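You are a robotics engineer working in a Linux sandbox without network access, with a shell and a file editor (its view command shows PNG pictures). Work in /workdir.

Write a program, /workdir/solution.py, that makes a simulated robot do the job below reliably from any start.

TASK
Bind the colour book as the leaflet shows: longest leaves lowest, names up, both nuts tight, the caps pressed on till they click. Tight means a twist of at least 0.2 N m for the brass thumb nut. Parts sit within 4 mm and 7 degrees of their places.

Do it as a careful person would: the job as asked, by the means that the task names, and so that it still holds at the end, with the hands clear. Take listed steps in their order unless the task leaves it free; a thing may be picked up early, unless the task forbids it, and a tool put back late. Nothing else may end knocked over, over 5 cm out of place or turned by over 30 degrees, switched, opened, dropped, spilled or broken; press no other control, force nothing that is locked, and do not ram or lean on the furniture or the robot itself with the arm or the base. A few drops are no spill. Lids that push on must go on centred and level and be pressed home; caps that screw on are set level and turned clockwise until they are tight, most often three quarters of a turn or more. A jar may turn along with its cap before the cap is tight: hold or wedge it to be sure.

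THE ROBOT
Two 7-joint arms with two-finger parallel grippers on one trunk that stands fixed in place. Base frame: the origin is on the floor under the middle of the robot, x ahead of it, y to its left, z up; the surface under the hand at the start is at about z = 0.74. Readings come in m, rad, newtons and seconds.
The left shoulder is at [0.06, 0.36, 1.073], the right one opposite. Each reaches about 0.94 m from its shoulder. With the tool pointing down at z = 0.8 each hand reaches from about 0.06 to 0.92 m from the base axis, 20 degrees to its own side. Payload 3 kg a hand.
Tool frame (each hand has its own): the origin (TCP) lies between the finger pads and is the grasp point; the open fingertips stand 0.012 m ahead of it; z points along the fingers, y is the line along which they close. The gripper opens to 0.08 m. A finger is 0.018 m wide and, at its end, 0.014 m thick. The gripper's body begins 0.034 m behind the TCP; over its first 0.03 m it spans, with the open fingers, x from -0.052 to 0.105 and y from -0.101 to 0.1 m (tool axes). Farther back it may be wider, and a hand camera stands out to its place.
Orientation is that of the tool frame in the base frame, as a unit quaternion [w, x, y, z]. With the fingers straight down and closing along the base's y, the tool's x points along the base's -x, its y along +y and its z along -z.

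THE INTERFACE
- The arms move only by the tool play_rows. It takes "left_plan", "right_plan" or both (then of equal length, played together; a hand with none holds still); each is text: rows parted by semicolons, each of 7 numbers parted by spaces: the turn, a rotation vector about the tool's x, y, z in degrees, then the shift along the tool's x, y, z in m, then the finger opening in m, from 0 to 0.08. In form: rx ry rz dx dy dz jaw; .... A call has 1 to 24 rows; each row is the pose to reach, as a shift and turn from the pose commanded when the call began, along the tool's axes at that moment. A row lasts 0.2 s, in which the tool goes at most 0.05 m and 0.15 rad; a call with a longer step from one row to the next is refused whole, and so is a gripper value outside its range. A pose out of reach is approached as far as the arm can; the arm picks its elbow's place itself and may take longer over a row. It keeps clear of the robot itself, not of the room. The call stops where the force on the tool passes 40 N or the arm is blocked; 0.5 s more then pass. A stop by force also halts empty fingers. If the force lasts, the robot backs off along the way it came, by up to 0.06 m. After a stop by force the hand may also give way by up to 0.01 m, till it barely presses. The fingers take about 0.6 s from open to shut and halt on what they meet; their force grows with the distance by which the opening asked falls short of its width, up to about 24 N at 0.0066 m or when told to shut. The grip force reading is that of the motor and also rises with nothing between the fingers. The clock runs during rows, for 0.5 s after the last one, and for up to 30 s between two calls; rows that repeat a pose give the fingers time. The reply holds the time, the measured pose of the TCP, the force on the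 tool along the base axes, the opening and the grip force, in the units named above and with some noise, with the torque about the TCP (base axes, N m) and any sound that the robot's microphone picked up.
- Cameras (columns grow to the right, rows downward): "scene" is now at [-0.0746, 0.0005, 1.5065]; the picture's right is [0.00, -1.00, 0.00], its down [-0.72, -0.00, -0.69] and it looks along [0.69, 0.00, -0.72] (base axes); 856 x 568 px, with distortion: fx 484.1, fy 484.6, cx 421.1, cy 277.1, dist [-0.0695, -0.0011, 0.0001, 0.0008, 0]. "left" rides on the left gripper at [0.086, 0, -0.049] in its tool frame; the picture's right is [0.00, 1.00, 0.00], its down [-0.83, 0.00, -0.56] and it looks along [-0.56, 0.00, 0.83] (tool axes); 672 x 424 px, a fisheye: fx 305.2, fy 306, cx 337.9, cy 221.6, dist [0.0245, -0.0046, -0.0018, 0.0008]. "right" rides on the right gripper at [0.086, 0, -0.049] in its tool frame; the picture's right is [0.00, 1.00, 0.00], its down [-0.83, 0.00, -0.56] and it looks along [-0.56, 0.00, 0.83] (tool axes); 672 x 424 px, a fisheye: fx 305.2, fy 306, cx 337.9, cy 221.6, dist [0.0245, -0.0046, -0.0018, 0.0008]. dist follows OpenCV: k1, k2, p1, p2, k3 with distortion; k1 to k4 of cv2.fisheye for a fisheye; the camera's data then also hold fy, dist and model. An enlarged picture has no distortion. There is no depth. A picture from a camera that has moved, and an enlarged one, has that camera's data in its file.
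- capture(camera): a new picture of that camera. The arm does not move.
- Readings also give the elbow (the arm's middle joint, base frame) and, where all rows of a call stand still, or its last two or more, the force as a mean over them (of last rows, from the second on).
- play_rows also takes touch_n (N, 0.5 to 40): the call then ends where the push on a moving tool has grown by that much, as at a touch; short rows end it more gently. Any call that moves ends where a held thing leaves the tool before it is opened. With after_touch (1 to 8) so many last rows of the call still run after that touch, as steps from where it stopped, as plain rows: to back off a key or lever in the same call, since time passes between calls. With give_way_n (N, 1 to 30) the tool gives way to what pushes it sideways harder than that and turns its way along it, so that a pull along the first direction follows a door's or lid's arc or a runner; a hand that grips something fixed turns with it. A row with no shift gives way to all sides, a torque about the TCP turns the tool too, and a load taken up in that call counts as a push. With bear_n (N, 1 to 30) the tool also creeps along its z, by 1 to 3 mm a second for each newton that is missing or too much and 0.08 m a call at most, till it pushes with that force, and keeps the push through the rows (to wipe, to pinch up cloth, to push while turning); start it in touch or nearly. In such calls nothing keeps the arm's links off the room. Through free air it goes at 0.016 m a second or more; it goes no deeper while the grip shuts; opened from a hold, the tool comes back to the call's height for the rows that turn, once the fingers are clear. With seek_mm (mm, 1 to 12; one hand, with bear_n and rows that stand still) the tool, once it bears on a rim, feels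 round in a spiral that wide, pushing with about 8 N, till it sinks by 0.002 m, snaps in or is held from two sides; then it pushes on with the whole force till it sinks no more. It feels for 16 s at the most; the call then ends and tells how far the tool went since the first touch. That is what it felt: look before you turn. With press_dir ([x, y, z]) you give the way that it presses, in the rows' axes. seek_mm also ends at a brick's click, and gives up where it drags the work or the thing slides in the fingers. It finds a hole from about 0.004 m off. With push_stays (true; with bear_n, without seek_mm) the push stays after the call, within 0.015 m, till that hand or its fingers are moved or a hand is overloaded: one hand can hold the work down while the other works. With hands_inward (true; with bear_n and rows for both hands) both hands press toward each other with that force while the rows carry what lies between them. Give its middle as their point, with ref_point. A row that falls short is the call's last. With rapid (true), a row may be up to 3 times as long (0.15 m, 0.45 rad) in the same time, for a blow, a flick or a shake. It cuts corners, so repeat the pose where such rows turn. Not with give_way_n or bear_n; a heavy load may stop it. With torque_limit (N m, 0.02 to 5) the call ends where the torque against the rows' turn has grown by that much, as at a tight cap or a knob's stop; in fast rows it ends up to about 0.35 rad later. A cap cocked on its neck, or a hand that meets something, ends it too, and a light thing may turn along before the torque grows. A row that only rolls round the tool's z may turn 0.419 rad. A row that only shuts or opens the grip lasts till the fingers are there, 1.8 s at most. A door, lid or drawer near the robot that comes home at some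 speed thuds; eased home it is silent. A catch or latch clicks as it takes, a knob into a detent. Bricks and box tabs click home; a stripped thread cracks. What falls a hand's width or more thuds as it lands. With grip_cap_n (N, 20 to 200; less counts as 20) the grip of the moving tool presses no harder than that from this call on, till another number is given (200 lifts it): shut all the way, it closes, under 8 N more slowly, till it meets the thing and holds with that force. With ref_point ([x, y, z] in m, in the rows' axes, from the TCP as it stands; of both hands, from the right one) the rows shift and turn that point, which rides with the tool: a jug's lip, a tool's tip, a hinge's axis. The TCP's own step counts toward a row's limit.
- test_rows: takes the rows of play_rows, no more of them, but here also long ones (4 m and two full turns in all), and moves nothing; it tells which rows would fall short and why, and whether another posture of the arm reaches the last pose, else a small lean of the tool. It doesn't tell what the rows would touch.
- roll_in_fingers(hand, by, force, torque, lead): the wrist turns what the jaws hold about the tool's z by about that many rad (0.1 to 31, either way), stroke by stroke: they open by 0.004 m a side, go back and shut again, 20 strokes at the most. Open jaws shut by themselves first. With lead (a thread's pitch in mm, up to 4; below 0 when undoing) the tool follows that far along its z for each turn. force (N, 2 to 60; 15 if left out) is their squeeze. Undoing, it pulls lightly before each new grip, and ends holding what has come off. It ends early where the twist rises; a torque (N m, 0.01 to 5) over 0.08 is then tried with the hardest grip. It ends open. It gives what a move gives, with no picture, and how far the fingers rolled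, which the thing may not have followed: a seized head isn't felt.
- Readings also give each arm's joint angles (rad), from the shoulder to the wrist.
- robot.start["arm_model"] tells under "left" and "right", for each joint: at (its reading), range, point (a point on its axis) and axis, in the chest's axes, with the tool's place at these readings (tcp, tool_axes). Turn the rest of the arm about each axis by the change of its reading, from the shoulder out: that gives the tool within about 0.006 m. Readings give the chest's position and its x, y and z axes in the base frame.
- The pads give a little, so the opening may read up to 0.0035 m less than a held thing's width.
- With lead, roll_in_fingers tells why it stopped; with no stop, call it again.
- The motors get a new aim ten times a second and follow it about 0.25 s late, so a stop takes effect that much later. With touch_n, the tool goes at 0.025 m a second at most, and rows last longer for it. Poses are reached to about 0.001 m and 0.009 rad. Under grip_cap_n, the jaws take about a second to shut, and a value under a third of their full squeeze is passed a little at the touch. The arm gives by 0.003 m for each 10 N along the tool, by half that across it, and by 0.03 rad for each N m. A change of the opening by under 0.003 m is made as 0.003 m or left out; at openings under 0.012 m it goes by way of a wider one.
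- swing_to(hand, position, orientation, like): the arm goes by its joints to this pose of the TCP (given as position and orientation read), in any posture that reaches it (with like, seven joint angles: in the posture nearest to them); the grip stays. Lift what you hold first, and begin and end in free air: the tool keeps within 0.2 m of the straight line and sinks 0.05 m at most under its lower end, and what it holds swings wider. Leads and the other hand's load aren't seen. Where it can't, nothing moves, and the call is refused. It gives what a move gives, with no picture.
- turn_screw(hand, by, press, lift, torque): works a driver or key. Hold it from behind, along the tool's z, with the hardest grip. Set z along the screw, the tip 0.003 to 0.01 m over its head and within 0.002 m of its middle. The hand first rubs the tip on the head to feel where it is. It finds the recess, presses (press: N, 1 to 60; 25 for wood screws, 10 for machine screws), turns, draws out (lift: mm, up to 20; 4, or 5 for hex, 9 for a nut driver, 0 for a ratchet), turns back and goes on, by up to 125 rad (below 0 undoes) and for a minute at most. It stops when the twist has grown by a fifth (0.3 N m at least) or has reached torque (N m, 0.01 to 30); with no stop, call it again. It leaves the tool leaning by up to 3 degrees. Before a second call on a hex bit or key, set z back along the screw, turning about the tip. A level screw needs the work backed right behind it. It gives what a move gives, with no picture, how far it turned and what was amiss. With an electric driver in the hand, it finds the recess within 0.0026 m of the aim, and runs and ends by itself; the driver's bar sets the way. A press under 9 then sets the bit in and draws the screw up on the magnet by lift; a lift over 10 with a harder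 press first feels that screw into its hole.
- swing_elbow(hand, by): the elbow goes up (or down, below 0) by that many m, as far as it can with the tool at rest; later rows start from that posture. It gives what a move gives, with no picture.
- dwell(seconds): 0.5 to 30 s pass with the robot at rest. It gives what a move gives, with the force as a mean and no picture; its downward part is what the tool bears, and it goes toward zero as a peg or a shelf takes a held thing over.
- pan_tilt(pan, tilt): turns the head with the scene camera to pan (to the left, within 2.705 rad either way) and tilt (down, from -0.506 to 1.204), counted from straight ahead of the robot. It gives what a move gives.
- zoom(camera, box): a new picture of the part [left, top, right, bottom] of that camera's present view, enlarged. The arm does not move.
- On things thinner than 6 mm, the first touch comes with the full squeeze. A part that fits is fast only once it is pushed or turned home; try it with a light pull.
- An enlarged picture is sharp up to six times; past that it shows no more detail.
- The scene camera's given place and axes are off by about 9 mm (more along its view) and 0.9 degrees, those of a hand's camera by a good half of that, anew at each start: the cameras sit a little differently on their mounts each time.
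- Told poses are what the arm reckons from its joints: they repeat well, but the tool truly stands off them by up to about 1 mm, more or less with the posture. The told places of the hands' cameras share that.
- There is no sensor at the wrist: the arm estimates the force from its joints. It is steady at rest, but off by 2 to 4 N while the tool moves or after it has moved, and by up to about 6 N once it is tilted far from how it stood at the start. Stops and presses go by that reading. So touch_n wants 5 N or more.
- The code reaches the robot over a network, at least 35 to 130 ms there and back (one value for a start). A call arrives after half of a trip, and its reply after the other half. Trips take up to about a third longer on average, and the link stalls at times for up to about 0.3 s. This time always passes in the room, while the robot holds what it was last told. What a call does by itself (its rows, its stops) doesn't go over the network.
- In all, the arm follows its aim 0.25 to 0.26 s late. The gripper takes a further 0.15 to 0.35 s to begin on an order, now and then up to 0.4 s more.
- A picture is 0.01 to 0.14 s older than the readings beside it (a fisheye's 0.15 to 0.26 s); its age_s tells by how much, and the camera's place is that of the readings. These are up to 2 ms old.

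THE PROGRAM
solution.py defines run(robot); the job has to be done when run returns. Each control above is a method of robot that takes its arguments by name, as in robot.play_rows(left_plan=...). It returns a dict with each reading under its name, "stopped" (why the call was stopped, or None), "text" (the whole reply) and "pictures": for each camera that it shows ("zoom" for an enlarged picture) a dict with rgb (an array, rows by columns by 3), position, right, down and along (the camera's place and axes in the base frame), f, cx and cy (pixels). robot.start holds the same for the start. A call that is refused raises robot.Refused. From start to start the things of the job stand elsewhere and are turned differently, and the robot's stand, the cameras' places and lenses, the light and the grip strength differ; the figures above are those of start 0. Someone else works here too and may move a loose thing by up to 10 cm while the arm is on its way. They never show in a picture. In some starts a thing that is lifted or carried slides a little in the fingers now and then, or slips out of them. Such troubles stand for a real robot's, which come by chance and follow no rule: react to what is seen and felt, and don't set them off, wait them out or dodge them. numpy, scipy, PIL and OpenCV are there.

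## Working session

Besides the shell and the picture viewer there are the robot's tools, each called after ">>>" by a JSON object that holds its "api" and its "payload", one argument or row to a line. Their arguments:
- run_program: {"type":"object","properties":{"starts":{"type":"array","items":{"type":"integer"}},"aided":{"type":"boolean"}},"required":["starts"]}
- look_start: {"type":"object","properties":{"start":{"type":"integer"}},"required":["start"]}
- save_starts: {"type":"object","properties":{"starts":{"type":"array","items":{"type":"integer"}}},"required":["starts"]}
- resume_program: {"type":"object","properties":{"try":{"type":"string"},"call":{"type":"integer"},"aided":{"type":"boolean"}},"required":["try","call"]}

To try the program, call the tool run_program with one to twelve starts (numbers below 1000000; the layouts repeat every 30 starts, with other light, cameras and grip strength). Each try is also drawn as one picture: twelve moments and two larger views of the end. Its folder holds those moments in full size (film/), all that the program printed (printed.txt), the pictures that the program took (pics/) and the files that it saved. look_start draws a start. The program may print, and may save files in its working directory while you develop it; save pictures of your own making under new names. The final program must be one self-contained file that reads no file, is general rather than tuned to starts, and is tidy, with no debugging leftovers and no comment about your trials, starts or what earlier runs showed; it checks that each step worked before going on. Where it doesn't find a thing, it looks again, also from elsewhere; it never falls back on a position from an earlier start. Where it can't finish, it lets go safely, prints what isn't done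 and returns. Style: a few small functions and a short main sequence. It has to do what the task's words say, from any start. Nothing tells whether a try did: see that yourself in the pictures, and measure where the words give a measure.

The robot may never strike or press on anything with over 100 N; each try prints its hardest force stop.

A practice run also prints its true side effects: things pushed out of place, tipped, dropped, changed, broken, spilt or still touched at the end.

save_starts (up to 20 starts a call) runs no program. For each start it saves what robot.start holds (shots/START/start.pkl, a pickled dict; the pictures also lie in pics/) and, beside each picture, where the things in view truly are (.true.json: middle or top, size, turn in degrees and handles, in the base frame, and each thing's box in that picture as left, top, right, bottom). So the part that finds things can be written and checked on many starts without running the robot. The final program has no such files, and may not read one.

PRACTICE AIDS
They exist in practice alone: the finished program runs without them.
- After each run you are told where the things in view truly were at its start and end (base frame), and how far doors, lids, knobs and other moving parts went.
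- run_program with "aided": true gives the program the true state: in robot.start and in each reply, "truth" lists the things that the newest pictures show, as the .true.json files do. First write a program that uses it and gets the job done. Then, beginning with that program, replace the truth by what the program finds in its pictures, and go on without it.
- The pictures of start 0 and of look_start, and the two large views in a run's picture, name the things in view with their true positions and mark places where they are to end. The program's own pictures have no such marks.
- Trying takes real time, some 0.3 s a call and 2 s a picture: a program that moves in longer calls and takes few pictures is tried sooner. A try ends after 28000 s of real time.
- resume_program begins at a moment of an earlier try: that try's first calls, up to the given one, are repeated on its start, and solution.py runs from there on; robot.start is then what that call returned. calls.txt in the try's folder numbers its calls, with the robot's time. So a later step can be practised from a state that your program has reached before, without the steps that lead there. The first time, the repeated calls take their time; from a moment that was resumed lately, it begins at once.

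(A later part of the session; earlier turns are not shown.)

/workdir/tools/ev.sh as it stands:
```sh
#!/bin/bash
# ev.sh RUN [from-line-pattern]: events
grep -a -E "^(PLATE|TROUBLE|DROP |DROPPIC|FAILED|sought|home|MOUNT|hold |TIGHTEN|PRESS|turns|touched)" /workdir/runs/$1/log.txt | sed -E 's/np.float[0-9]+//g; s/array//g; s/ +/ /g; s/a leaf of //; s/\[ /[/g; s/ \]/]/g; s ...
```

>>> {"api": "run_program", "payload": {
  "starts": [63,67,66,69,32,48,42,34,35,47,74,75]
}}

```text
start 63: the program ran to its end; ended at 1606 s after 1016 calls; force stops 0; side effects: none; picture: runs/064_start63/film.png
truly, at the start (base frame, m): clay shade leaf middle [0.796, 0.272, 0.759], turned -90.0 degrees; sage shade leaf middle [0.653, 0.272, 0.759], turned -90.0 degrees; pine shade leaf middle [0.781, 0.198, 0.759], turned -90.0 degrees; mist shade leaf middle [0.638, 0.198, 0.759], turned -90.0 degrees; peach shade leaf middle [0.819, 0.124, 0.759], turned -90.0 degrees; brick shade leaf middle [0.676, 0.124, 0.759], turned -90.0 degrees; moss shade leaf middle [0.804, 0.05, 0.759], turned -90.0 degrees; amber shade leaf middle [0.661, 0.05, 0.759], turned -90.0 degrees; willow shade leaf middle [0.818, -0.21, 0.759], turned -90.0 degrees; ivy shade leaf middle [0.675, -0.21, 0.759], turned -90.0 degrees; rust shade leaf middle [0.781, -0.284, 0.759], turned -90.0 degrees; shell shade leaf middle [0.638, -0.284, 0.759], turned -90.0 degrees; fern shade leaf middle [0.796, -0.358, 0.759], turned -90.0 degrees; apricot shade leaf middle [0.653, -0.358, 0.759], turned -90.0 degrees; clamp bar middle [0.588, -0.08, 0.76], turned -90.0 degrees; brass thumb nut middle [0.686, -0.528, 0.747], turned 53.0 degrees
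truly, at the end (base frame, m): clay shade leaf middle [0.733, -0.116, 0.773], turned -90.0 degrees; sage shade leaf middle [0.749, -0.044, 0.783], turned -89.0 degrees; pine shade leaf middle [0.719, -0.043, 0.763], turned -89.0 degrees; mist shade leaf middle [0.763, -0.044, 0.793], turned -89.0 degrees; peach shade leaf middle [0.756, -0.116, 0.788], turned -89.0 degrees; brick shade leaf middle [0.726, -0.116, 0.768], turned -90.0 degrees; moss shade leaf middle [0.741, -0.044, 0.778], turned -89.0 degrees; amber shade leaf middle [0.742, -0.116, 0.778], turned -90.0 degrees; willow shade leaf middle [0.756, -0.044, 0.788], turned -89.0 degrees; ivy shade leaf middle [0.726, -0.044, 0.768], turned -89.0 degrees; rust shade leaf middle [0.719, -0.116, 0.763], turned -90.0 degrees; shell shade leaf middle [0.763, -0.116, 0.793], turned -88.0 degrees; fern shade leaf middle [0.733, -0.044, 0.773], turned -89.0 degrees; apricot shade leaf middle [0.748, -0.116, 0.783], turned -89.0 degrees; clamp bar middle [0.782, -0.08, 0.799], turned -90.0 degrees; brass thumb nut middle [0.782, -0.031, 0.81], turned 64.0 degrees
The book is bound.

start 67: the program ran to its end; ended at 2238 s after 1360 calls; force stops 0; side effects: none; picture: runs/064_start67/film.png
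truly, at the start (base frame, m): clay shade leaf middle [0.796, 0.322, 0.759], turned -90.0 degrees; sage shade leaf middle [0.653, 0.322, 0.759], turned -90.0 degrees; pine shade leaf middle [0.781, 0.248, 0.759], turned -90.0 degrees; mist shade leaf middle [0.638, 0.248, 0.759], turned -90.0 degrees; peach shade leaf middle [0.819, 0.174, 0.759], turned -90.0 degrees; brick shade leaf middle [0.676, 0.174, 0.759], turned -90.0 degrees; moss shade leaf middle [0.804, 0.1, 0.759], turned -90.0 degrees; amber shade leaf middle [0.661, 0.1, 0.759], turned -90.0 degrees; willow shade leaf middle [0.818, -0.16, 0.759], turned -90.0 degrees; ivy shade leaf middle [0.675, -0.16, 0.759], turned -90.0 degrees; rust shade leaf middle [0.781, -0.234, 0.759], turned -90.0 degrees; shell shade leaf middle [0.638, -0.234, 0.759], turned -90.0 degrees; fern shade leaf middle [0.796, -0.308, 0.759], turned -90.0 degrees; apricot shade leaf middle [0.653, -0.308, 0.759], turned -90.0 degrees; clamp bar middle [0.588, -0.03, 0.76], turned -90.0 degrees; brass thumb nut middle [0.766, -0.49, 0.747], turned 140.0 degrees
truly, at the end (base frame, m): clay shade leaf middle [0.733, -0.068, 0.773], turned -90.0 degrees; sage shade leaf middle [0.748, 0.005, 0.783], turned -90.0 degrees; pine shade leaf middle [0.718, 0.004, 0.763], turned -90.0 degrees; mist shade leaf middle [0.762, 0.005, 0.793], turned -90.0 degrees; peach shade leaf middle [0.755, -0.068, 0.788], turned -90.0 degrees; brick shade leaf middle [0.725, -0.067, 0.768], turned -91.0 degrees; moss shade leaf middle [0.741, 0.004, 0.778], turned -90.0 degrees; amber shade leaf middle [0.74, -0.068, 0.778], turned -90.0 degrees; willow shade leaf middle [0.756, 0.004, 0.788], turned -90.0 degrees; ivy shade leaf middle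 [0.726, 0.004, 0.768], turned -90.0 degrees; rust shade leaf middle [0.718, -0.067, 0.763], turned -91.0 degrees; shell shade leaf middle [0.762, -0.068, 0.793], turned -90.0 degrees; fern shade leaf middle [0.733, 0.004, 0.773], turned -90.0 degrees; apricot shade leaf middle [0.747, -0.067, 0.783], turned -91.0 degrees; clamp bar middle [0.781, -0.031, 0.799], turned -91.0 degrees; brass thumb nut middle [0.782, -0.08, 0.81], turned -179.0 degrees
Trouble: the right hand does not get to [ 0.78  -0.056  0.843].
While the right hand stands clear: the right hand does not get to [ 0.759 -0.057  0.87 ].
Trouble: the right hand does not get to [ 0.744 -0.027  0.87 ].
Trouble: a cap is not to be gripped.
Trouble: a cap is not to be gripped.
Trouble: a cap is not to be gripped.
Trouble: a cap is not to be gripped.
Trouble: a cap is not to be gripped.
Trouble: a cap is not to be gripped.
Not done, as six attempts have failed: press caps on

start 66: the program ran to its end; ended at 1471 s after 963 calls; force stops 0; side effects: none; picture: runs/064_start66/film.png
truly, at the start (base frame, m): clay shade leaf middle [0.796, 0.372, 0.759], turned -90.0 degrees; sage shade leaf middle [0.653, 0.372, 0.759], turned -90.0 degrees; pine shade leaf middle [0.781, 0.298, 0.759], turned -90.0 degrees; mist shade leaf middle [0.638, 0.298, 0.759], turned -90.0 degrees; peach shade leaf middle [0.819, 0.224, 0.759], turned -90.0 degrees; brick shade leaf middle [0.676, 0.224, 0.759], turned -90.0 degrees; moss shade leaf middle [0.804, 0.15, 0.759], turned -90.0 degrees; amber shade leaf middle [0.661, 0.15, 0.759], turned -90.0 degrees; willow shade leaf middle [0.818, -0.11, 0.759], turned -90.0 degrees; ivy shade leaf middle [0.675, -0.11, 0.759], turned -90.0 degrees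; rust shade leaf middle [0.781, -0.184, 0.759], turned -90.0 degrees; shell shade leaf middle [0.638, -0.184, 0.759], turned -90.0 degrees; fern shade leaf middle [0.796, -0.258, 0.759], turned -90.0 degrees; apricot shade leaf middle [0.653, -0.258, 0.759], turned -90.0 degrees; clamp bar middle [0.588, 0.02, 0.76], turned -90.0 degrees; brass thumb nut middle [0.791, -0.373, 0.756], turned 151.0 degrees
truly, at the end (base frame, m): clay shade leaf middle [0.733, -0.017, 0.773], turned -91.0 degrees; sage shade leaf middle [0.748, 0.055, 0.783], turned -90.0 degrees; pine shade leaf middle [0.719, 0.055, 0.763], turned -90.0 degrees; mist shade leaf middle [0.762, 0.055, 0.793], turned -91.0 degrees; peach shade leaf middle [0.754, -0.018, 0.788], turned -90.0 degrees; brick shade leaf middle [0.725, -0.017, 0.768], turned -91.0 degrees; moss shade leaf middle [0.741, 0.055, 0.778], turned -90.0 degrees; amber shade leaf middle [0.74, -0.017, 0.778], turned -90.0 degrees; willow shade leaf middle [0.756, 0.054, 0.788], turned -90.0 degrees; ivy shade leaf middle [0.725, 0.055, 0.768], turned -90.0 degrees; rust shade leaf middle [0.718, -0.017, 0.763], turned -91.0 degrees; shell shade leaf middle [0.762, -0.018, 0.793], turned -90.0 degrees; fern shade leaf middle [0.733, 0.055, 0.773], turned -90.0 degrees; apricot shade leaf middle [0.747, -0.018, 0.783], turned -91.0 degrees; clamp bar middle [0.781, 0.018, 0.799], turned -91.0 degrees; brass thumb nut middle [0.781, -0.029, 0.81], turned 179.0 degrees
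The book is bound.

start 69: the program ran to its end; ended at 1794 s after 1103 calls; force stops 0; side effects: none; picture: runs/064_start69/film.png
truly, at the start (base frame, m): clay shade leaf middle [0.796, 0.422, 0.759], turned -90.0 degrees; sage shade leaf middle [0.653, 0.422, 0.759], turned -90.0 degrees; pine shade leaf middle [0.781, 0.348, 0.759], turned -90.0 degrees; mist shade leaf middle [0.638, 0.348, 0.759], turned -90.0 degrees; peach shade leaf middle [0.819, 0.274, 0.759], turned -90.0 degrees; brick shade leaf middle [0.676, 0.274, 0.759], turned -90.0 degrees; moss shade leaf middle [0.804, 0.2, 0.759], turned -90.0 degrees; amber shade leaf middle [0.661, 0.2, 0.759], turned -90.0 degrees; willow shade leaf middle [0.818, -0.06, 0.759], turned -90.0 degrees; ivy shade leaf middle [0.675, -0.06, 0.759], turned -90.0 degrees; rust shade leaf middle [0.781, -0.134, 0.759], turned -90.0 degrees; shell shade leaf middle [0.638, -0.134, 0.759], turned -90.0 degrees; fern shade leaf middle [0.796, -0.208, 0.759], turned -90.0 degrees; apricot shade leaf middle [0.653, -0.208, 0.759], turned -90.0 degrees; clamp bar middle [0.588, 0.07, 0.76], turned -90.0 degrees; brass thumb nut middle [0.75, -0.377, 0.747], turned -163.0 degrees
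truly, at the end (base frame, m): clay shade leaf middle [0.734, 0.033, 0.773], turned -90.0 degrees; sage shade leaf middle [0.748, 0.105, 0.783], turned -89.0 degrees; pine shade leaf middle [0.719, 0.104, 0.763], turned -89.0 degrees; mist shade leaf middle [0.763, 0.105, 0.793], turned -90.0 degrees; peach shade leaf middle [0.756, 0.033, 0.788], turned -89.0 degrees; brick shade leaf middle [0.726, 0.033, 0.768], turned -90.0 degrees; moss shade leaf middle [0.741, 0.105, 0.778], turned -89.0 degrees; amber shade leaf middle [0.741, 0.033, 0.778], turned -90.0 degrees; willow shade leaf middle [0.756, 0.105, 0.788], turned -90.0 degrees; ivy shade leaf middle [0.726, 0.104, 0.768], turned -89.0 degrees; rust shade leaf middle [0.719, 0.033, 0.763], turned -90.0 degrees; shell shade leaf middle [0.763, 0.033, 0.793], turned -89.0 degrees; fern shade leaf middle [0.734, 0.105, 0.773], turned -90.0 degrees; apricot shade leaf middle [0.749, 0.033, 0.783], turned -90.0 degrees; clamp bar middle [0.783, 0.069, 0.799], turned -90.0 degrees; brass thumb nut middle [0.782, 0.118, 0.81], turned -52.0 degrees
Trouble: a part slipped out of the fingers.
Trouble: a part slipped out of the fingers.
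The book is bound.

start 32: the program ran to its end; ended at 1931 s after 1183 calls; force stops 0; side effects: none; picture: runs/064_start32/film.png
truly, at the start (base frame, m): clay shade leaf middle [0.846, 0.422, 0.759], turned -90.0 degrees; sage shade leaf middle [0.703, 0.422, 0.759], turned -90.0 degrees; pine shade leaf middle [0.831, 0.348, 0.759], turned -90.0 degrees; mist shade leaf middle [0.688, 0.348, 0.759], turned -90.0 degrees; peach shade leaf middle [0.869, 0.274, 0.759], turned -90.0 degrees; brick shade leaf middle [0.726, 0.274, 0.759], turned -90.0 degrees; moss shade leaf middle [0.854, 0.2, 0.759], turned -90.0 degrees; amber shade leaf middle [0.711, 0.2, 0.759], turned -90.0 degrees; willow shade leaf middle [0.868, -0.06, 0.759], turned -90.0 degrees; ivy shade leaf middle [0.725, -0.06, 0.759], turned -90.0 degrees; rust shade leaf middle [0.831, -0.134, 0.759], turned -90.0 degrees; shell shade leaf middle [0.688, -0.134, 0.759], turned -90.0 degrees; fern shade leaf middle [0.846, -0.208, 0.759], turned -90.0 degrees; apricot shade leaf middle [0.703, -0.208, 0.759], turned -90.0 degrees; clamp bar middle [0.638, 0.07, 0.76], turned -90.0 degrees; brass thumb nut middle [0.86, -0.339, 0.751], turned 54.0 degrees
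truly, at the end (base frame, m): clay shade leaf middle [0.783, 0.031, 0.773], turned -91.0 degrees; sage shade leaf middle [0.798, 0.103, 0.783], turned -91.0 degrees; pine shade leaf middle [0.769, 0.103, 0.763], turned -91.0 degrees; mist shade leaf middle [0.813, 0.102, 0.793], turned -91.0 degrees; peach shade leaf middle [0.804, 0.03, 0.788], turned -90.0 degrees; brick shade leaf middle [0.775, 0.031, 0.768], turned -91.0 degrees; moss shade leaf middle [0.792, 0.102, 0.778], turned -90.0 degrees; amber shade leaf middle [0.79, 0.031, 0.778], turned -91.0 degrees; willow shade leaf middle [0.806, 0.103, 0.788], turned -91.0 degrees; ivy shade leaf middle [0.777, 0.103, 0.768], turned -91.0 degrees; rust shade leaf middle [0.768, 0.032, 0.763], turned -91.0 degrees; shell shade leaf middle [0.812, 0.03, 0.793], turned -89.0 degrees; fern shade leaf middle [0.784, 0.103, 0.773], turned -91.0 degrees; apricot shade leaf middle [0.798, 0.03, 0.783], turned -91.0 degrees; clamp bar middle [0.832, 0.066, 0.799], turned -91.0 degrees; brass thumb nut middle [0.833, 0.115, 0.81], turned -91.0 degrees
The book is bound.

start 48: the program ran to its end; ended at 1717 s after 1114 calls; force stops 0; side effects: none; picture: runs/064_start48/film.png
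truly, at the start (base frame, m): clay shade leaf middle [0.796, 0.472, 0.759], turned -90.0 degrees; sage shade leaf middle [0.653, 0.472, 0.759], turned -90.0 degrees; pine shade leaf middle [0.781, 0.398, 0.759], turned -90.0 degrees; mist shade leaf middle [0.638, 0.398, 0.759], turned -90.0 degrees; peach shade leaf middle [0.819, 0.324, 0.759], turned -90.0 degrees; brick shade leaf middle [0.676, 0.324, 0.759], turned -90.0 degrees; moss shade leaf middle [0.804, 0.25, 0.759], turned -90.0 degrees; amber shade leaf middle [0.661, 0.25, 0.759], turned -90.0 degrees; willow shade leaf middle [0.819, -0.01, 0.759], turned -90.0 degrees; ivy shade leaf middle [0.676, -0.01, 0.759], turned -90.0 degrees; rust shade leaf middle [0.781, -0.084, 0.759], turned -90.0 degrees; shell shade leaf middle [0.638, -0.084, 0.759], turned -90.0 degrees; fern shade leaf middle [0.796, -0.158, 0.759], turned -90.0 degrees; apricot shade leaf middle [0.653, -0.158, 0.759], turned -90.0 degrees; clamp bar middle [0.588, 0.12, 0.76], turned -90.0 degrees; brass thumb nut middle [0.541, -0.267, 0.75], turned -107.0 degrees
truly, at the end (base frame, m): clay shade leaf middle [0.735, 0.085, 0.773], turned -90.0 degrees; sage shade leaf middle [0.749, 0.158, 0.783], turned -90.0 degrees; pine shade leaf middle [0.719, 0.158, 0.763], turned -89.0 degrees; mist shade leaf middle [0.763, 0.158, 0.793], turned -89.0 degrees; peach shade leaf middle [0.756, 0.085, 0.788], turned -89.0 degrees; brick shade leaf middle [0.727, 0.085, 0.768], turned -90.0 degrees; moss shade leaf middle [0.742, 0.157, 0.778], turned -89.0 degrees; amber shade leaf middle [0.742, 0.085, 0.778], turned -89.0 degrees; willow shade leaf middle [0.756, 0.157, 0.788], turned -89.0 degrees; ivy shade leaf middle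 [0.726, 0.157, 0.768], turned -90.0 degrees; rust shade leaf middle [0.72, 0.085, 0.763], turned -90.0 degrees; shell shade leaf middle [0.764, 0.085, 0.793], turned -89.0 degrees; fern shade leaf middle [0.734, 0.157, 0.773], turned -90.0 degrees; apricot shade leaf middle [0.749, 0.085, 0.783], turned -90.0 degrees; clamp bar middle [0.783, 0.121, 0.799], turned -90.0 degrees; brass thumb nut middle [0.783, 0.17, 0.81], turned -169.0 degrees
Trouble: the right hand does not get to [ 0.536 -0.267  0.789].
Trouble: a cap is no longer where it was.
The book is bound.

start 42: the program ran to its end; ended at 1737 s after 1065 calls; force stops 0; side effects: none; picture: runs/064_start42/film.png
truly, at the start (base frame, m): clay shade leaf middle [0.796, 0.372, 0.759], turned -90.0 degrees; sage shade leaf middle [0.653, 0.372, 0.759], turned -90.0 degrees; pine shade leaf middle [0.781, 0.298, 0.759], turned -90.0 degrees; mist shade leaf middle [0.638, 0.298, 0.759], turned -90.0 degrees; peach shade leaf middle [0.819, 0.224, 0.759], turned -90.0 degrees; brick shade leaf middle [0.676, 0.224, 0.759], turned -90.0 degrees; moss shade leaf middle [0.804, 0.15, 0.759], turned -90.0 degrees; amber shade leaf middle [0.661, 0.15, 0.759], turned -90.0 degrees; willow shade leaf middle [0.818, -0.11, 0.759], turned -90.0 degrees; ivy shade leaf middle [0.675, -0.11, 0.759], turned -90.0 degrees; rust shade leaf middle [0.781, -0.184, 0.759], turned -90.0 degrees; shell shade leaf middle [0.638, -0.184, 0.759], turned -90.0 degrees; fern shade leaf middle [0.796, -0.258, 0.759], turned -90.0 degrees; apricot shade leaf middle [0.653, -0.258, 0.759], turned -90.0 degrees; clamp bar middle [0.588, 0.02, 0.76], turned -90.0 degrees; brass thumb nut middle [0.537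, -0.274, 0.752], turned -95.0 degrees
truly, at the end (base frame, m): clay shade leaf middle [0.731, -0.017, 0.773], turned -90.0 degrees; sage shade leaf middle [0.746, 0.055, 0.783], turned -90.0 degrees; pine shade leaf middle [0.717, 0.054, 0.763], turned -91.0 degrees; mist shade leaf middle [0.761, 0.055, 0.793], turned -91.0 degrees; peach shade leaf middle [0.753, -0.018, 0.788], turned -90.0 degrees; brick shade leaf middle [0.724, -0.017, 0.768], turned -90.0 degrees; moss shade leaf middle [0.739, 0.054, 0.778], turned -90.0 degrees; amber shade leaf middle [0.739, -0.017, 0.778], turned -91.0 degrees; willow shade leaf middle [0.754, 0.055, 0.788], turned -90.0 degrees; ivy shade leaf middle [0.725, 0.055, 0.768], turned -90.0 degrees; rust shade leaf middle [0.717, -0.017, 0.763], turned -91.0 degrees; shell shade leaf middle [0.761, -0.018, 0.793], turned -90.0 degrees; fern shade leaf middle [0.732, 0.055, 0.773], turned -91.0 degrees; apricot shade leaf middle [0.746, -0.018, 0.783], turned -90.0 degrees; clamp bar middle [0.78, 0.018, 0.799], turned -91.0 degrees; brass thumb nut middle [0.781, 0.066, 0.81], turned 97.0 degrees
Trouble: a part slipped out of the fingers.
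The book is bound.

start 34: the program ran to its end; ended at 1631 s after 1031 calls; force stops 0; side effects: none; picture: runs/064_start34/film.png
truly, at the start (base frame, m): clay shade leaf middle [0.796, 0.272, 0.759], turned -90.0 degrees; sage shade leaf middle [0.653, 0.272, 0.759], turned -90.0 degrees; pine shade leaf middle [0.781, 0.198, 0.759], turned -90.0 degrees; mist shade leaf middle [0.638, 0.198, 0.759], turned -90.0 degrees; peach shade leaf middle [0.819, 0.124, 0.759], turned -90.0 degrees; brick shade leaf middle [0.675, 0.124, 0.759], turned -90.0 degrees; moss shade leaf middle [0.804, 0.05, 0.759], turned -90.0 degrees; amber shade leaf middle [0.661, 0.05, 0.759], turned -90.0 degrees; willow shade leaf middle [0.819, -0.21, 0.759], turned -90.0 degrees; ivy shade leaf middle [0.675, -0.21, 0.759], turned -90.0 degrees; rust shade leaf middle [0.781, -0.284, 0.759], turned -90.0 degrees; shell shade leaf middle [0.638, -0.284, 0.759], turned -90.0 degrees; fern shade leaf middle [0.796, -0.358, 0.759], turned -90.0 degrees; apricot shade leaf middle [0.653, -0.358, 0.759], turned -90.0 degrees; clamp bar middle [0.588, -0.08, 0.76], turned -90.0 degrees; brass thumb nut middle [0.78, -0.435, 0.756], turned 30.0 degrees
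truly, at the end (base frame, m): clay shade leaf middle [0.733, -0.115, 0.773], turned -90.0 degrees; sage shade leaf middle [0.747, -0.043, 0.783], turned -89.0 degrees; pine shade leaf middle [0.717, -0.044, 0.763], turned -89.0 degrees; mist shade leaf middle [0.762, -0.043, 0.793], turned -89.0 degrees; peach shade leaf middle [0.755, -0.116, 0.788], turned -89.0 degrees; brick shade leaf middle [0.725, -0.115, 0.768], turned -90.0 degrees; moss shade leaf middle [0.74, -0.044, 0.778], turned -89.0 degrees; amber shade leaf middle [0.74, -0.115, 0.778], turned -90.0 degrees; willow shade leaf middle [0.755, -0.044, 0.788], turned -89.0 degrees; ivy shade leaf middle [0.725, -0.043, 0.768], turned -90.0 degrees; rust shade leaf middle [0.718, -0.115, 0.763], turned -89.0 degrees; shell shade leaf middle [0.762, -0.116, 0.793], turned -88.0 degrees; fern shade leaf middle [0.732, -0.043, 0.773], turned -90.0 degrees; apricot shade leaf middle [0.748, -0.116, 0.783], turned -90.0 degrees; clamp bar middle [0.782, -0.079, 0.799], turned -89.0 degrees; brass thumb nut middle [0.782, -0.127, 0.81], turned 145.0 degrees
The book is bound.

start 35: the program ran to its end; ended at 1683 s after 1049 calls; force stops 0; side effects: none; picture: runs/064_start35/film.png
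truly, at the start (base frame, m): clay shade leaf middle [0.796, 0.372, 0.759], turned -90.0 degrees; sage shade leaf middle [0.653, 0.372, 0.759], turned -90.0 degrees; pine shade leaf middle [0.781, 0.298, 0.759], turned -90.0 degrees; mist shade leaf middle [0.638, 0.298, 0.759], turned -90.0 degrees; peach shade leaf middle [0.819, 0.224, 0.759], turned -90.0 degrees; brick shade leaf middle [0.676, 0.224, 0.759], turned -90.0 degrees; moss shade leaf middle [0.804, 0.15, 0.759], turned -90.0 degrees; amber shade leaf middle [0.661, 0.15, 0.759], turned -90.0 degrees; willow shade leaf middle [0.818, -0.11, 0.759], turned -90.0 degrees; ivy shade leaf middle [0.675, -0.11, 0.759], turned -90.0 degrees; rust shade leaf middle [0.781, -0.184, 0.759], turned -90.0 degrees; shell shade leaf middle [0.638, -0.184, 0.759], turned -90.0 degrees; fern shade leaf middle [0.796, -0.258, 0.759], turned -90.0 degrees; apricot shade leaf middle [0.653, -0.258, 0.759], turned -90.0 degrees; clamp bar middle [0.588, 0.02, 0.76], turned -90.0 degrees; brass thumb nut middle [0.904, -0.265, 0.752], turned 89.0 degrees
truly, at the end (base frame, m): clay shade leaf middle [0.732, -0.016, 0.773], turned -90.0 degrees; sage shade leaf middle [0.747, 0.055, 0.783], turned -91.0 degrees; pine shade leaf middle [0.717, 0.055, 0.763], turned -90.0 degrees; mist shade leaf middle [0.761, 0.055, 0.793], turned -90.0 degrees; peach shade leaf middle [0.754, -0.017, 0.788], turned -90.0 degrees; brick shade leaf middle [0.724, -0.016, 0.768], turned -90.0 degrees; moss shade leaf middle [0.739, 0.055, 0.778], turned -90.0 degrees; amber shade leaf middle [0.739, -0.017, 0.778], turned -90.0 degrees; willow shade leaf middle [0.754, 0.055, 0.788], turned -90.0 degrees; ivy shade leaf middle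 [0.725, 0.055, 0.768], turned -90.0 degrees; rust shade leaf middle [0.717, -0.016, 0.763], turned -91.0 degrees; shell shade leaf middle [0.761, -0.018, 0.793], turned -90.0 degrees; fern shade leaf middle [0.732, 0.056, 0.773], turned -90.0 degrees; apricot shade leaf middle [0.746, -0.016, 0.783], turned -90.0 degrees; clamp bar middle [0.781, 0.019, 0.799], turned -90.0 degrees; brass thumb nut middle [0.781, 0.067, 0.81], turned 119.0 degrees
Trouble: a part slipped out of the fingers.
The book is bound.

start 47: the program ran to its end; ended at 1514 s after 968 calls; force stops 0; side effects: none; picture: runs/064_start47/film.png
truly, at the start (base frame, m): clay shade leaf middle [0.796, 0.372, 0.759], turned -90.0 degrees; sage shade leaf middle [0.653, 0.372, 0.759], turned -90.0 degrees; pine shade leaf middle [0.781, 0.298, 0.759], turned -90.0 degrees; mist shade leaf middle [0.638, 0.298, 0.759], turned -90.0 degrees; peach shade leaf middle [0.819, 0.224, 0.759], turned -90.0 degrees; brick shade leaf middle [0.676, 0.224, 0.759], turned -90.0 degrees; moss shade leaf middle [0.804, 0.15, 0.759], turned -90.0 degrees; amber shade leaf middle [0.661, 0.15, 0.759], turned -90.0 degrees; willow shade leaf middle [0.818, -0.11, 0.759], turned -90.0 degrees; ivy shade leaf middle [0.675, -0.11, 0.759], turned -90.0 degrees; rust shade leaf middle [0.781, -0.184, 0.759], turned -90.0 degrees; shell shade leaf middle [0.638, -0.184, 0.759], turned -90.0 degrees; fern shade leaf middle [0.796, -0.258, 0.759], turned -90.0 degrees; apricot shade leaf middle [0.653, -0.258, 0.759], turned -90.0 degrees; clamp bar middle [0.588, 0.02, 0.76], turned -90.0 degrees; brass thumb nut middle [0.783, -0.417, 0.747], turned -172.0 degrees
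truly, at the end (base frame, m): clay shade leaf middle [0.732, -0.016, 0.773], turned -91.0 degrees; sage shade leaf middle [0.748, 0.055, 0.783], turned -90.0 degrees; pine shade leaf middle [0.718, 0.055, 0.763], turned -90.0 degrees; mist shade leaf middle [0.763, 0.056, 0.793], turned -90.0 degrees; peach shade leaf middle [0.755, -0.017, 0.788], turned -90.0 degrees; brick shade leaf middle [0.725, -0.016, 0.768], turned -91.0 degrees; moss shade leaf middle [0.741, 0.056, 0.778], turned -90.0 degrees; amber shade leaf middle [0.74, -0.016, 0.778], turned -90.0 degrees; willow shade leaf middle [0.756, 0.055, 0.788], turned -90.0 degrees; ivy shade leaf middle [0.726, 0.055, 0.768], turned -90.0 degrees; rust shade leaf middle [0.718, -0.016, 0.763], turned -90.0 degrees; shell shade leaf middle [0.762, -0.017, 0.793], turned -90.0 degrees; fern shade leaf middle [0.734, 0.055, 0.773], turned -90.0 degrees; apricot shade leaf middle [0.748, -0.017, 0.783], turned -90.0 degrees; clamp bar middle [0.782, 0.019, 0.799], turned -90.0 degrees; brass thumb nut middle [0.782, -0.028, 0.81], turned -84.0 degrees
The book is bound.

start 74: the program ran to its end; ended at 1707 s after 1039 calls; force stops 0; side effects: none; picture: runs/064_start74/film.png
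truly, at the start (base frame, m): clay shade leaf middle [0.796, 0.372, 0.759], turned -90.0 degrees; sage shade leaf middle [0.653, 0.372, 0.759], turned -90.0 degrees; pine shade leaf middle [0.781, 0.298, 0.759], turned -90.0 degrees; mist shade leaf middle [0.638, 0.298, 0.759], turned -90.0 degrees; peach shade leaf middle [0.819, 0.224, 0.759], turned -90.0 degrees; brick shade leaf middle [0.676, 0.224, 0.759], turned -90.0 degrees; moss shade leaf middle [0.804, 0.15, 0.759], turned -90.0 degrees; amber shade leaf middle [0.661, 0.15, 0.759], turned -90.0 degrees; willow shade leaf middle [0.819, -0.11, 0.759], turned -90.0 degrees; ivy shade leaf middle [0.676, -0.11, 0.759], turned -90.0 degrees; rust shade leaf middle [0.781, -0.184, 0.759], turned -90.0 degrees; shell shade leaf middle [0.638, -0.184, 0.759], turned -90.0 degrees; fern shade leaf middle [0.796, -0.258, 0.759], turned -90.0 degrees; apricot shade leaf middle [0.653, -0.258, 0.759], turned -90.0 degrees; clamp bar middle [0.588, 0.02, 0.76], turned -90.0 degrees; brass thumb nut middle [0.907, -0.27, 0.747], turned -155.0 degrees
truly, at the end (base frame, m): clay shade leaf middle [0.732, -0.017, 0.773], turned -91.0 degrees; sage shade leaf middle [0.748, 0.056, 0.783], turned -90.0 degrees; pine shade leaf middle [0.718, 0.055, 0.763], turned -90.0 degrees; mist shade leaf middle [0.763, 0.055, 0.793], turned -90.0 degrees; peach shade leaf middle [0.754, -0.018, 0.788], turned -90.0 degrees; brick shade leaf middle [0.725, -0.017, 0.768], turned -91.0 degrees; moss shade leaf middle [0.741, 0.055, 0.778], turned -90.0 degrees; amber shade leaf middle [0.74, -0.017, 0.778], turned -90.0 degrees; willow shade leaf middle [0.755, 0.055, 0.788], turned -90.0 degrees; ivy shade leaf middle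 [0.725, 0.055, 0.768], turned -90.0 degrees; rust shade leaf middle [0.718, -0.017, 0.763], turned -91.0 degrees; shell shade leaf middle [0.762, -0.018, 0.793], turned -89.0 degrees; fern shade leaf middle [0.733, 0.055, 0.773], turned -91.0 degrees; apricot shade leaf middle [0.747, -0.018, 0.783], turned -90.0 degrees; clamp bar middle [0.781, 0.018, 0.799], turned -91.0 degrees; brass thumb nut middle [0.782, 0.067, 0.81], turned -173.0 degrees
Trouble: a part slipped out of the fingers.
Trouble: a part slipped out of the fingers.
The book is bound.

start 75: the program ran to its end; ended at 1590 s after 1033 calls; force stops 0; side effects: none; picture: runs/064_start75/film.png
truly, at the start (base frame, m): clay shade leaf middle [0.796, 0.322, 0.759], turned -90.0 degrees; sage shade leaf middle [0.653, 0.322, 0.759], turned -90.0 degrees; pine shade leaf middle [0.781, 0.248, 0.759], turned -90.0 degrees; mist shade leaf middle [0.638, 0.248, 0.759], turned -90.0 degrees; peach shade leaf middle [0.819, 0.174, 0.759], turned -90.0 degrees; brick shade leaf middle [0.676, 0.174, 0.759], turned -90.0 degrees; moss shade leaf middle [0.804, 0.1, 0.759], turned -90.0 degrees; amber shade leaf middle [0.661, 0.1, 0.759], turned -90.0 degrees; willow shade leaf middle [0.818, -0.16, 0.759], turned -90.0 degrees; ivy shade leaf middle [0.675, -0.16, 0.759], turned -90.0 degrees; rust shade leaf middle [0.781, -0.234, 0.759], turned -90.0 degrees; shell shade leaf middle [0.638, -0.234, 0.759], turned -90.0 degrees; fern shade leaf middle [0.796, -0.308, 0.759], turned -90.0 degrees; apricot shade leaf middle [0.653, -0.308, 0.759], turned -90.0 degrees; clamp bar middle [0.588, -0.03, 0.76], turned -90.0 degrees; brass thumb nut middle [0.911, -0.333,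 0.747], turned -46.0 degrees
truly, at the end (base frame, m): clay shade leaf middle [0.733, -0.068, 0.773], turned -91.0 degrees; sage shade leaf middle [0.749, 0.003, 0.783], turned -90.0 degrees; pine shade leaf middle [0.72, 0.003, 0.763], turned -91.0 degrees; mist shade leaf middle [0.764, 0.003, 0.793], turned -91.0 degrees; peach shade leaf middle [0.755, -0.069, 0.788], turned -90.0 degrees; brick shade leaf middle [0.726, -0.068, 0.768], turned -91.0 degrees; moss shade leaf middle [0.742, 0.003, 0.778], turned -91.0 degrees; amber shade leaf middle [0.741, -0.068, 0.778], turned -91.0 degrees; willow shade leaf middle [0.757, 0.003, 0.788], turned -91.0 degrees; ivy shade leaf middle [0.727, 0.004, 0.768], turned -91.0 degrees; rust shade leaf middle [0.719, -0.067, 0.763], turned -91.0 degrees; shell shade leaf middle [0.763, -0.069, 0.793], turned -89.0 degrees; fern shade leaf middle [0.734, 0.004, 0.773], turned -91.0 degrees; apricot shade leaf middle [0.748, -0.068, 0.783], turned -91.0 degrees; clamp bar middle [0.783, -0.033, 0.799], turned -91.0 degrees; brass thumb nut middle [0.783, 0.016, 0.81], turned -68.0 degrees
The book is bound.
```

```bash
cd /workdir
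tools/ev.sh 064_start67 | sed -n '/MOUNT/,$p'
```

```text
MOUNT nut [0. -0.048 0.056] None
hold right nut [0.765 -0.491 0.751] 1.9 1 [-71. 25. 0.] -0.021 [-0.004 0. 0.008]
MOUNT nut [0. 0.048 0.056] None
hold right nut [0.667 -0.473 0.751] 1.7 0 [-18. 25. 0.] -0.061 [-0.004 0. 0.008]
TIGHTEN left
touched [0.523 0.370 -1.485]
turns 6.4
TIGHTEN right
touched [0.798 -0.152 -1.291]
turns 6.4
MOUNT cap [0. -0.024 0.054] None
hold right cap [0.582 -0.445 0.748] 2.3 0 [-51. 42. 0.] -0.436 [-0.007 0. 0.011]
TROUBLE the right hand does not get to [0.78 -0.056 0.843]
MOUNT cap [0. -0.024 0.054] [0.759 -0.056 0.760]
TROUBLE the right hand does not get to [0.744 -0.027 0.87]
MOUNT cap [0. -0.024 0.054] [0.759 -0.057 0.760]
hold right cap [0.886 -0.267 0.757] 2.7 0 [-44. 25. 0.] -0.528 [-0.007 0. 0.011]
PRESS right
MOUNT cap [0. 0.024 0.054] None
hold left cap [0.760 -0.058 0.804] 70.5 0 [2. 42. 0.] -0.031 [-0.007 0. 0.011]
TROUBLE a cap is not to be gripped
MOUNT cap [0. 0.024 0.054] [0.759 -0.057 0.760]
hold left cap [0.761 -0.058 0.804] 101.8 2 [27. 25. 0.] -0.013 [-0.007 0. 0.011]
TROUBLE a cap is not to be gripped
MOUNT cap [0. 0.024 0.054] [0.763 -0.057 0.760]
hold right cap [0.761 -0.058 0.804] 90.8 0 [-175. -25. 0.] None [0. 0. 0.009]
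TROUBLE a cap is not to be gripped
MOUNT cap [0. 0.024 0.054] [0.755 -0.058 0.760]
hold left cap [0.761 -0.058 0.803] 95.2 1 [184. -25. 0.] None [0. 0. 0.009]
TROUBLE a cap is not to be gripped
MOUNT cap [0. 0.024 0.054] [0.756 -0.056 0.760]
hold left cap [0.761 -0.058 0.804] 103.8 5 [-18. 25. 0.] 0.003 [-0.007 -0. 0.011]
TROUBLE a cap is not to be gripped
MOUNT cap [0. 0.024 0.054] [0.762 -0.057 0.760]
hold right cap [0.761 -0.058 0.803] 104.2 6 [24. 42. 0.] -0.095 [-0.007 -0. 0.011]
TROUBLE a cap is not to be gripped
```

```bash
cd /workdir && n=$(grep -a -n "does not get to" runs/064_start67/log.txt | head -1 | cut -d: -f1); sed -n "$((n-22)),$((n+22))p" runs/064_start67/log.txt | cut -c1-230
```

```text
MOUNT cap [ 0.     -0.024   0.0545] None
hold right cap [ 0.5825 -0.4456  0.7482] 2.3 0 [-51.  42.   0.] -0.4366834704219963 [-0.007   0.      0.0118]
    r 13 err [0.1 0.  1. ] 0.0 -0.1 at [ 0.5809 -0.4435  0.871 ] -51 42 -0.4 f [-0.7  0.5 -1.7] w 0.0283 0.0 j [ 0.6  0.3 -0.7  2.4 -1.6  0.3 -0.8] 1366.3   
    r 5 err [-0.2  0.4  0.2] -0.1 0.2 at [ 0.5806 -0.4431  0.7919] -51 42 -0.0 f [-0.4 -0.3 -1. ] w 0.0283 0.1 j [ 0.5  0.6 -0.6  2.3 -1.9  0.3 -0.4] 1367.9   
  shot 111
fit_part cap [ 0.583  -0.4449  0.7482] tilt 4 to -130 score 0.66
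    r 4 err [0.4 0.2 0.6] -0.0 0.3 at [ 0.5817 -0.4426  0.7803] -51 42 0.0 f [ 0.5 -2.6  1.9] w 0.0283 0.1 j [ 0.5  0.6 -0.6  2.2 -1.9  0.3 -0.4] 1369.7   
    r 5 err [-0.  -0.4  1.6] 0.1 -0.1 at [ 0.5813 -0.4432  0.7633] -51 42 0.5 f [-1.1 -2.5  4. ] w 0.0283 0.1 j [ 0.5  0.6 -0.6  2.2 -2.   0.3 -0.3] 1371.4 {'touch_n': 8}  
    r 2 err [0.5 0.2 1.7] 0.2 -0.0 at [ 0.5818 -0.4426  0.7634] -50 42 0.2 f [-1.  -0.8  2.6] w 0.0129 21.3 j [ 0.5  0.6 -0.6  2.2 -1.9  0.3 -0.3] 1372.8   
    r 4 err [-0.   0.   0.6] 0.2 -0.0 at [ 0.5813 -0.4428  0.7923] -50 42 -0.0 f [-1.3 -1.1 -2.4] w 0.0129 21.0 j [ 0.5  0.6 -0.6  2.3 -1.9  0.3 -0.4] 1374.2   
skim 0.0195 0.5314
    r 4 err [-0.  -0.1  0.2] 0.1 -0.0 at [ 0.5813 -0.4429  0.7921] -50 42 -0.0 f [-1.3 -1.2 -2.4] w 0.0129 20.9 j [ 0.5  0.6 -0.6  2.3 -1.9  0.3 -0.4] 1375.6   
    r 10 err [-0.   0.1  0.7] -0.1 0.1 at [ 0.7473 -0.2225  0.7926] -1 42 0.1 f [ 0.  -1.4  0.8] w 0.0129 21.3 j [ 0.4  0.9 -0.3  1.6 -2.3 -0.  -0.5] 1378.1   
    r 5 err [-0.2 -0.6  0.7] -0.0 0.1 at [ 0.7471 -0.2231  0.8614] -1 42 -0.0 f [ 1.4 -0.9  0.4] w 0.0129 21.6 j [ 0.5  0.8 -0.5  1.6 -2.2 -0.2 -0.6] 1379.7   
    r 7 err [ 0.1 -0.8  0.6] -0.1 -0.0 at [ 0.7527 -0.0574  0.8513] -1 42 0.2 f [ 0.2 -1.6  0.6] w 0.0129 21.4 j [ 0.9  1.3 -1.   1.  -2.4 -0.6  0.3] 1381.7   
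  shot 112
fit_part cap [ 0.7546 -0.0587  0.8361] tilt 0 to -7 score 0.41
contrast 0.89
fit_board [ 0.782  -0.0335  0.762 ] -0.59 96 0.94
   in hand [-0.6515 -1.3469 -0.    ]
   SHORT ['right hand out of reach, approached as far as the arm can: row 1 (row 1: joint 5, 6 at its end (1 is at the shoulder); short by 0.007 m and 0.0 rad)']
    r 4 err [-20.4  -0.8   5.9] 0.2 -0.0 at [ 0.7594 -0.0569  0.8491] 0 42 0.2 f [ 1.7 -2.3 -1.1] w 0.0129 20.3 j [ 0.8  1.2 -0.7  0.8 -2.8 -0.6  0.5] 1383.4  out of reach 
TROUBLE the right hand does not get to [ 0.78  -0.056  0.843]
   SHORT ['right hand out of reach, approached as far as the arm can: row 2 (row 2: joint 5, 6 at its end (1 is at the shoulder); short by 0.007 m and 0.0 rad)']
    r 4 err [-0.4 -0.2 -9.4] 0.0 0.0 at [ 0.759  -0.0571  0.8606] 0 42 0.2 f [ 0.9 -2.9 -0.5] w 0.0129 21.6 j [ 0.8  1.2 -0.7  0.8 -2.8 -0.6  0.5] 1384.3  out of reach 
MOUNT cap [ 0.     -0.024   0.0545] [ 0.7594 -0.0569  0.7605]
   SHORT ['right hand out of reach, approached as far as the arm can: row 1 (row 1: joint 5, 6 at its end (1 is at the shoulder); short by 0.009 m and 0.052 rad)']
    r 5 err [ 15.2 -29.8  -9.5] 0.3 13.9 at [ 0.7591 -0.0571  0.8605] 0 42 0.2 f [ 0.9 -2.8 -0.5] w 0.0299 0.2 j [ 0.8  1.2 -0.7  0.8 -2.8 -0.6  0.5] 1385.6  out of reach 
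TROUBLE the right hand does not get to [ 0.744 -0.027  0.87 ]
    r 13 err [-0.3 -0.3 -0.5] 0.3 0.0 at [ 0.5815 -0.4429  0.8695] -50 42 0.6 f [ 1.9 -0.7 -0.5] w 0.0299 0.1 j [ 1.   0.9 -1.2  2.1 -2.4 -0.3  0.4] 1388.8   
    r 5 err [-0.3  0.2 -0.6] 0.1 0.2 at [ 0.5815 -0.4424  0.7828] -50 42 0.3 f [-2.1 -2.1  0.3] w 0.0299 0.2 j [ 0.9  0.9 -1.   2.1 -2.4 -0.1  0.5] 1390.4   
    r 8 err [-0.1  0.1  0.6] 0.0 0.1 at [ 0.5817 -0.4425  0.7645] -50 42 0.4 f [-2.1 -2.2  2.3] w 0.0299 0.0 j [ 0.8  1.  -0.9  2.  -2.4 -0.1  0.5] 1392.5 {'touch_n': 7}  
    r 2 err [-0.1  0.1  0.6] 0.0 0.1 at [ 0.5817 -0.4425  0.7645] -50 42 0.4 f [-2.1 -2.1  2.4] w 0.0368 0.1 j [ 0.8  1.  -0.9  2.  -2.4 -0.1  0.5] 1393.9   
    r 7 err [0.2 0.3 0.2] 0.1 0.0 at [ 0.5819 -0.4422  0.9302] -50 42 0.3 f [-2.5 -1.1 -1.3] w 0.0368 0.0 j [ 1.1  0.8 -1.4  2.1 -2.5 -0.4  0.4] 1396.0   
   SHORT ['right hand out of reach, approached as far as the arm can: row 3 (row 3: joint 5, 6 at its end (1 is at the shoulder); short by 0.003 m and 0.035 rad)']
    r 8 err [-21.8  10.2 -27.7] -5.6 17.7 at [ 0.5982 -0.4498  0.9523] -46 28 0.4 f [-1.5 -1.2  0.6] w 0.0368 0.0 j [ 0.7  0.6 -1.   1.8 -2.8 -0.6  0.5] 1397.9  out of reach 
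   swing [ 0.6202 -0.4603  0.9801] [-40.0396   9.9111  -0.0526] [0.002, 0.113, -0.166, 2.224, -0.112, 0.661, -2.522] 1403.5 None
MOUNT cap [ 0.     -0.024   0.0545] [ 0.7591 -0.0571  0.7605]
    r 14 err [-0.5  0.4 -0.5] -0.0 0.2 at [ 0.7434 -0.0269  0.8695] -1 28 -0.1 f [ 0.6 -0.9  1.2] w 0.0368 0.1 j [ 0.4  0.8  0.   1.6 -0.6  0.4 -2.1] 1406.8   
    r 4 err [-0.  -0.1  0.1] -0.0 0.2 at [ 0.7439 -0.0274  0.8435] -1 28 -0.1 f [-1.2 -2.2 -1.5] w 0.0368 0.1 j [ 0.4  0.8  0.   1.6 -0.7  0.4 -2.1] 1408.2   
  shot 113
contrast 0.92
fit_board [ 0.7816 -0.0333  0.7618] -0.53 96 0.93
    r 5 err [0.  0.4 0.1] -0.1 -0.2 at [ 0.7835 -0.0569  0.855 ] -1 22 -0.0 f [-1.4 -3.7 -0.4] w 0.0338 0.1 j [ 0.3  0.9  0.2  1.4 -0.5  0.5 -2.4] 1410.4   
  shot 114
```

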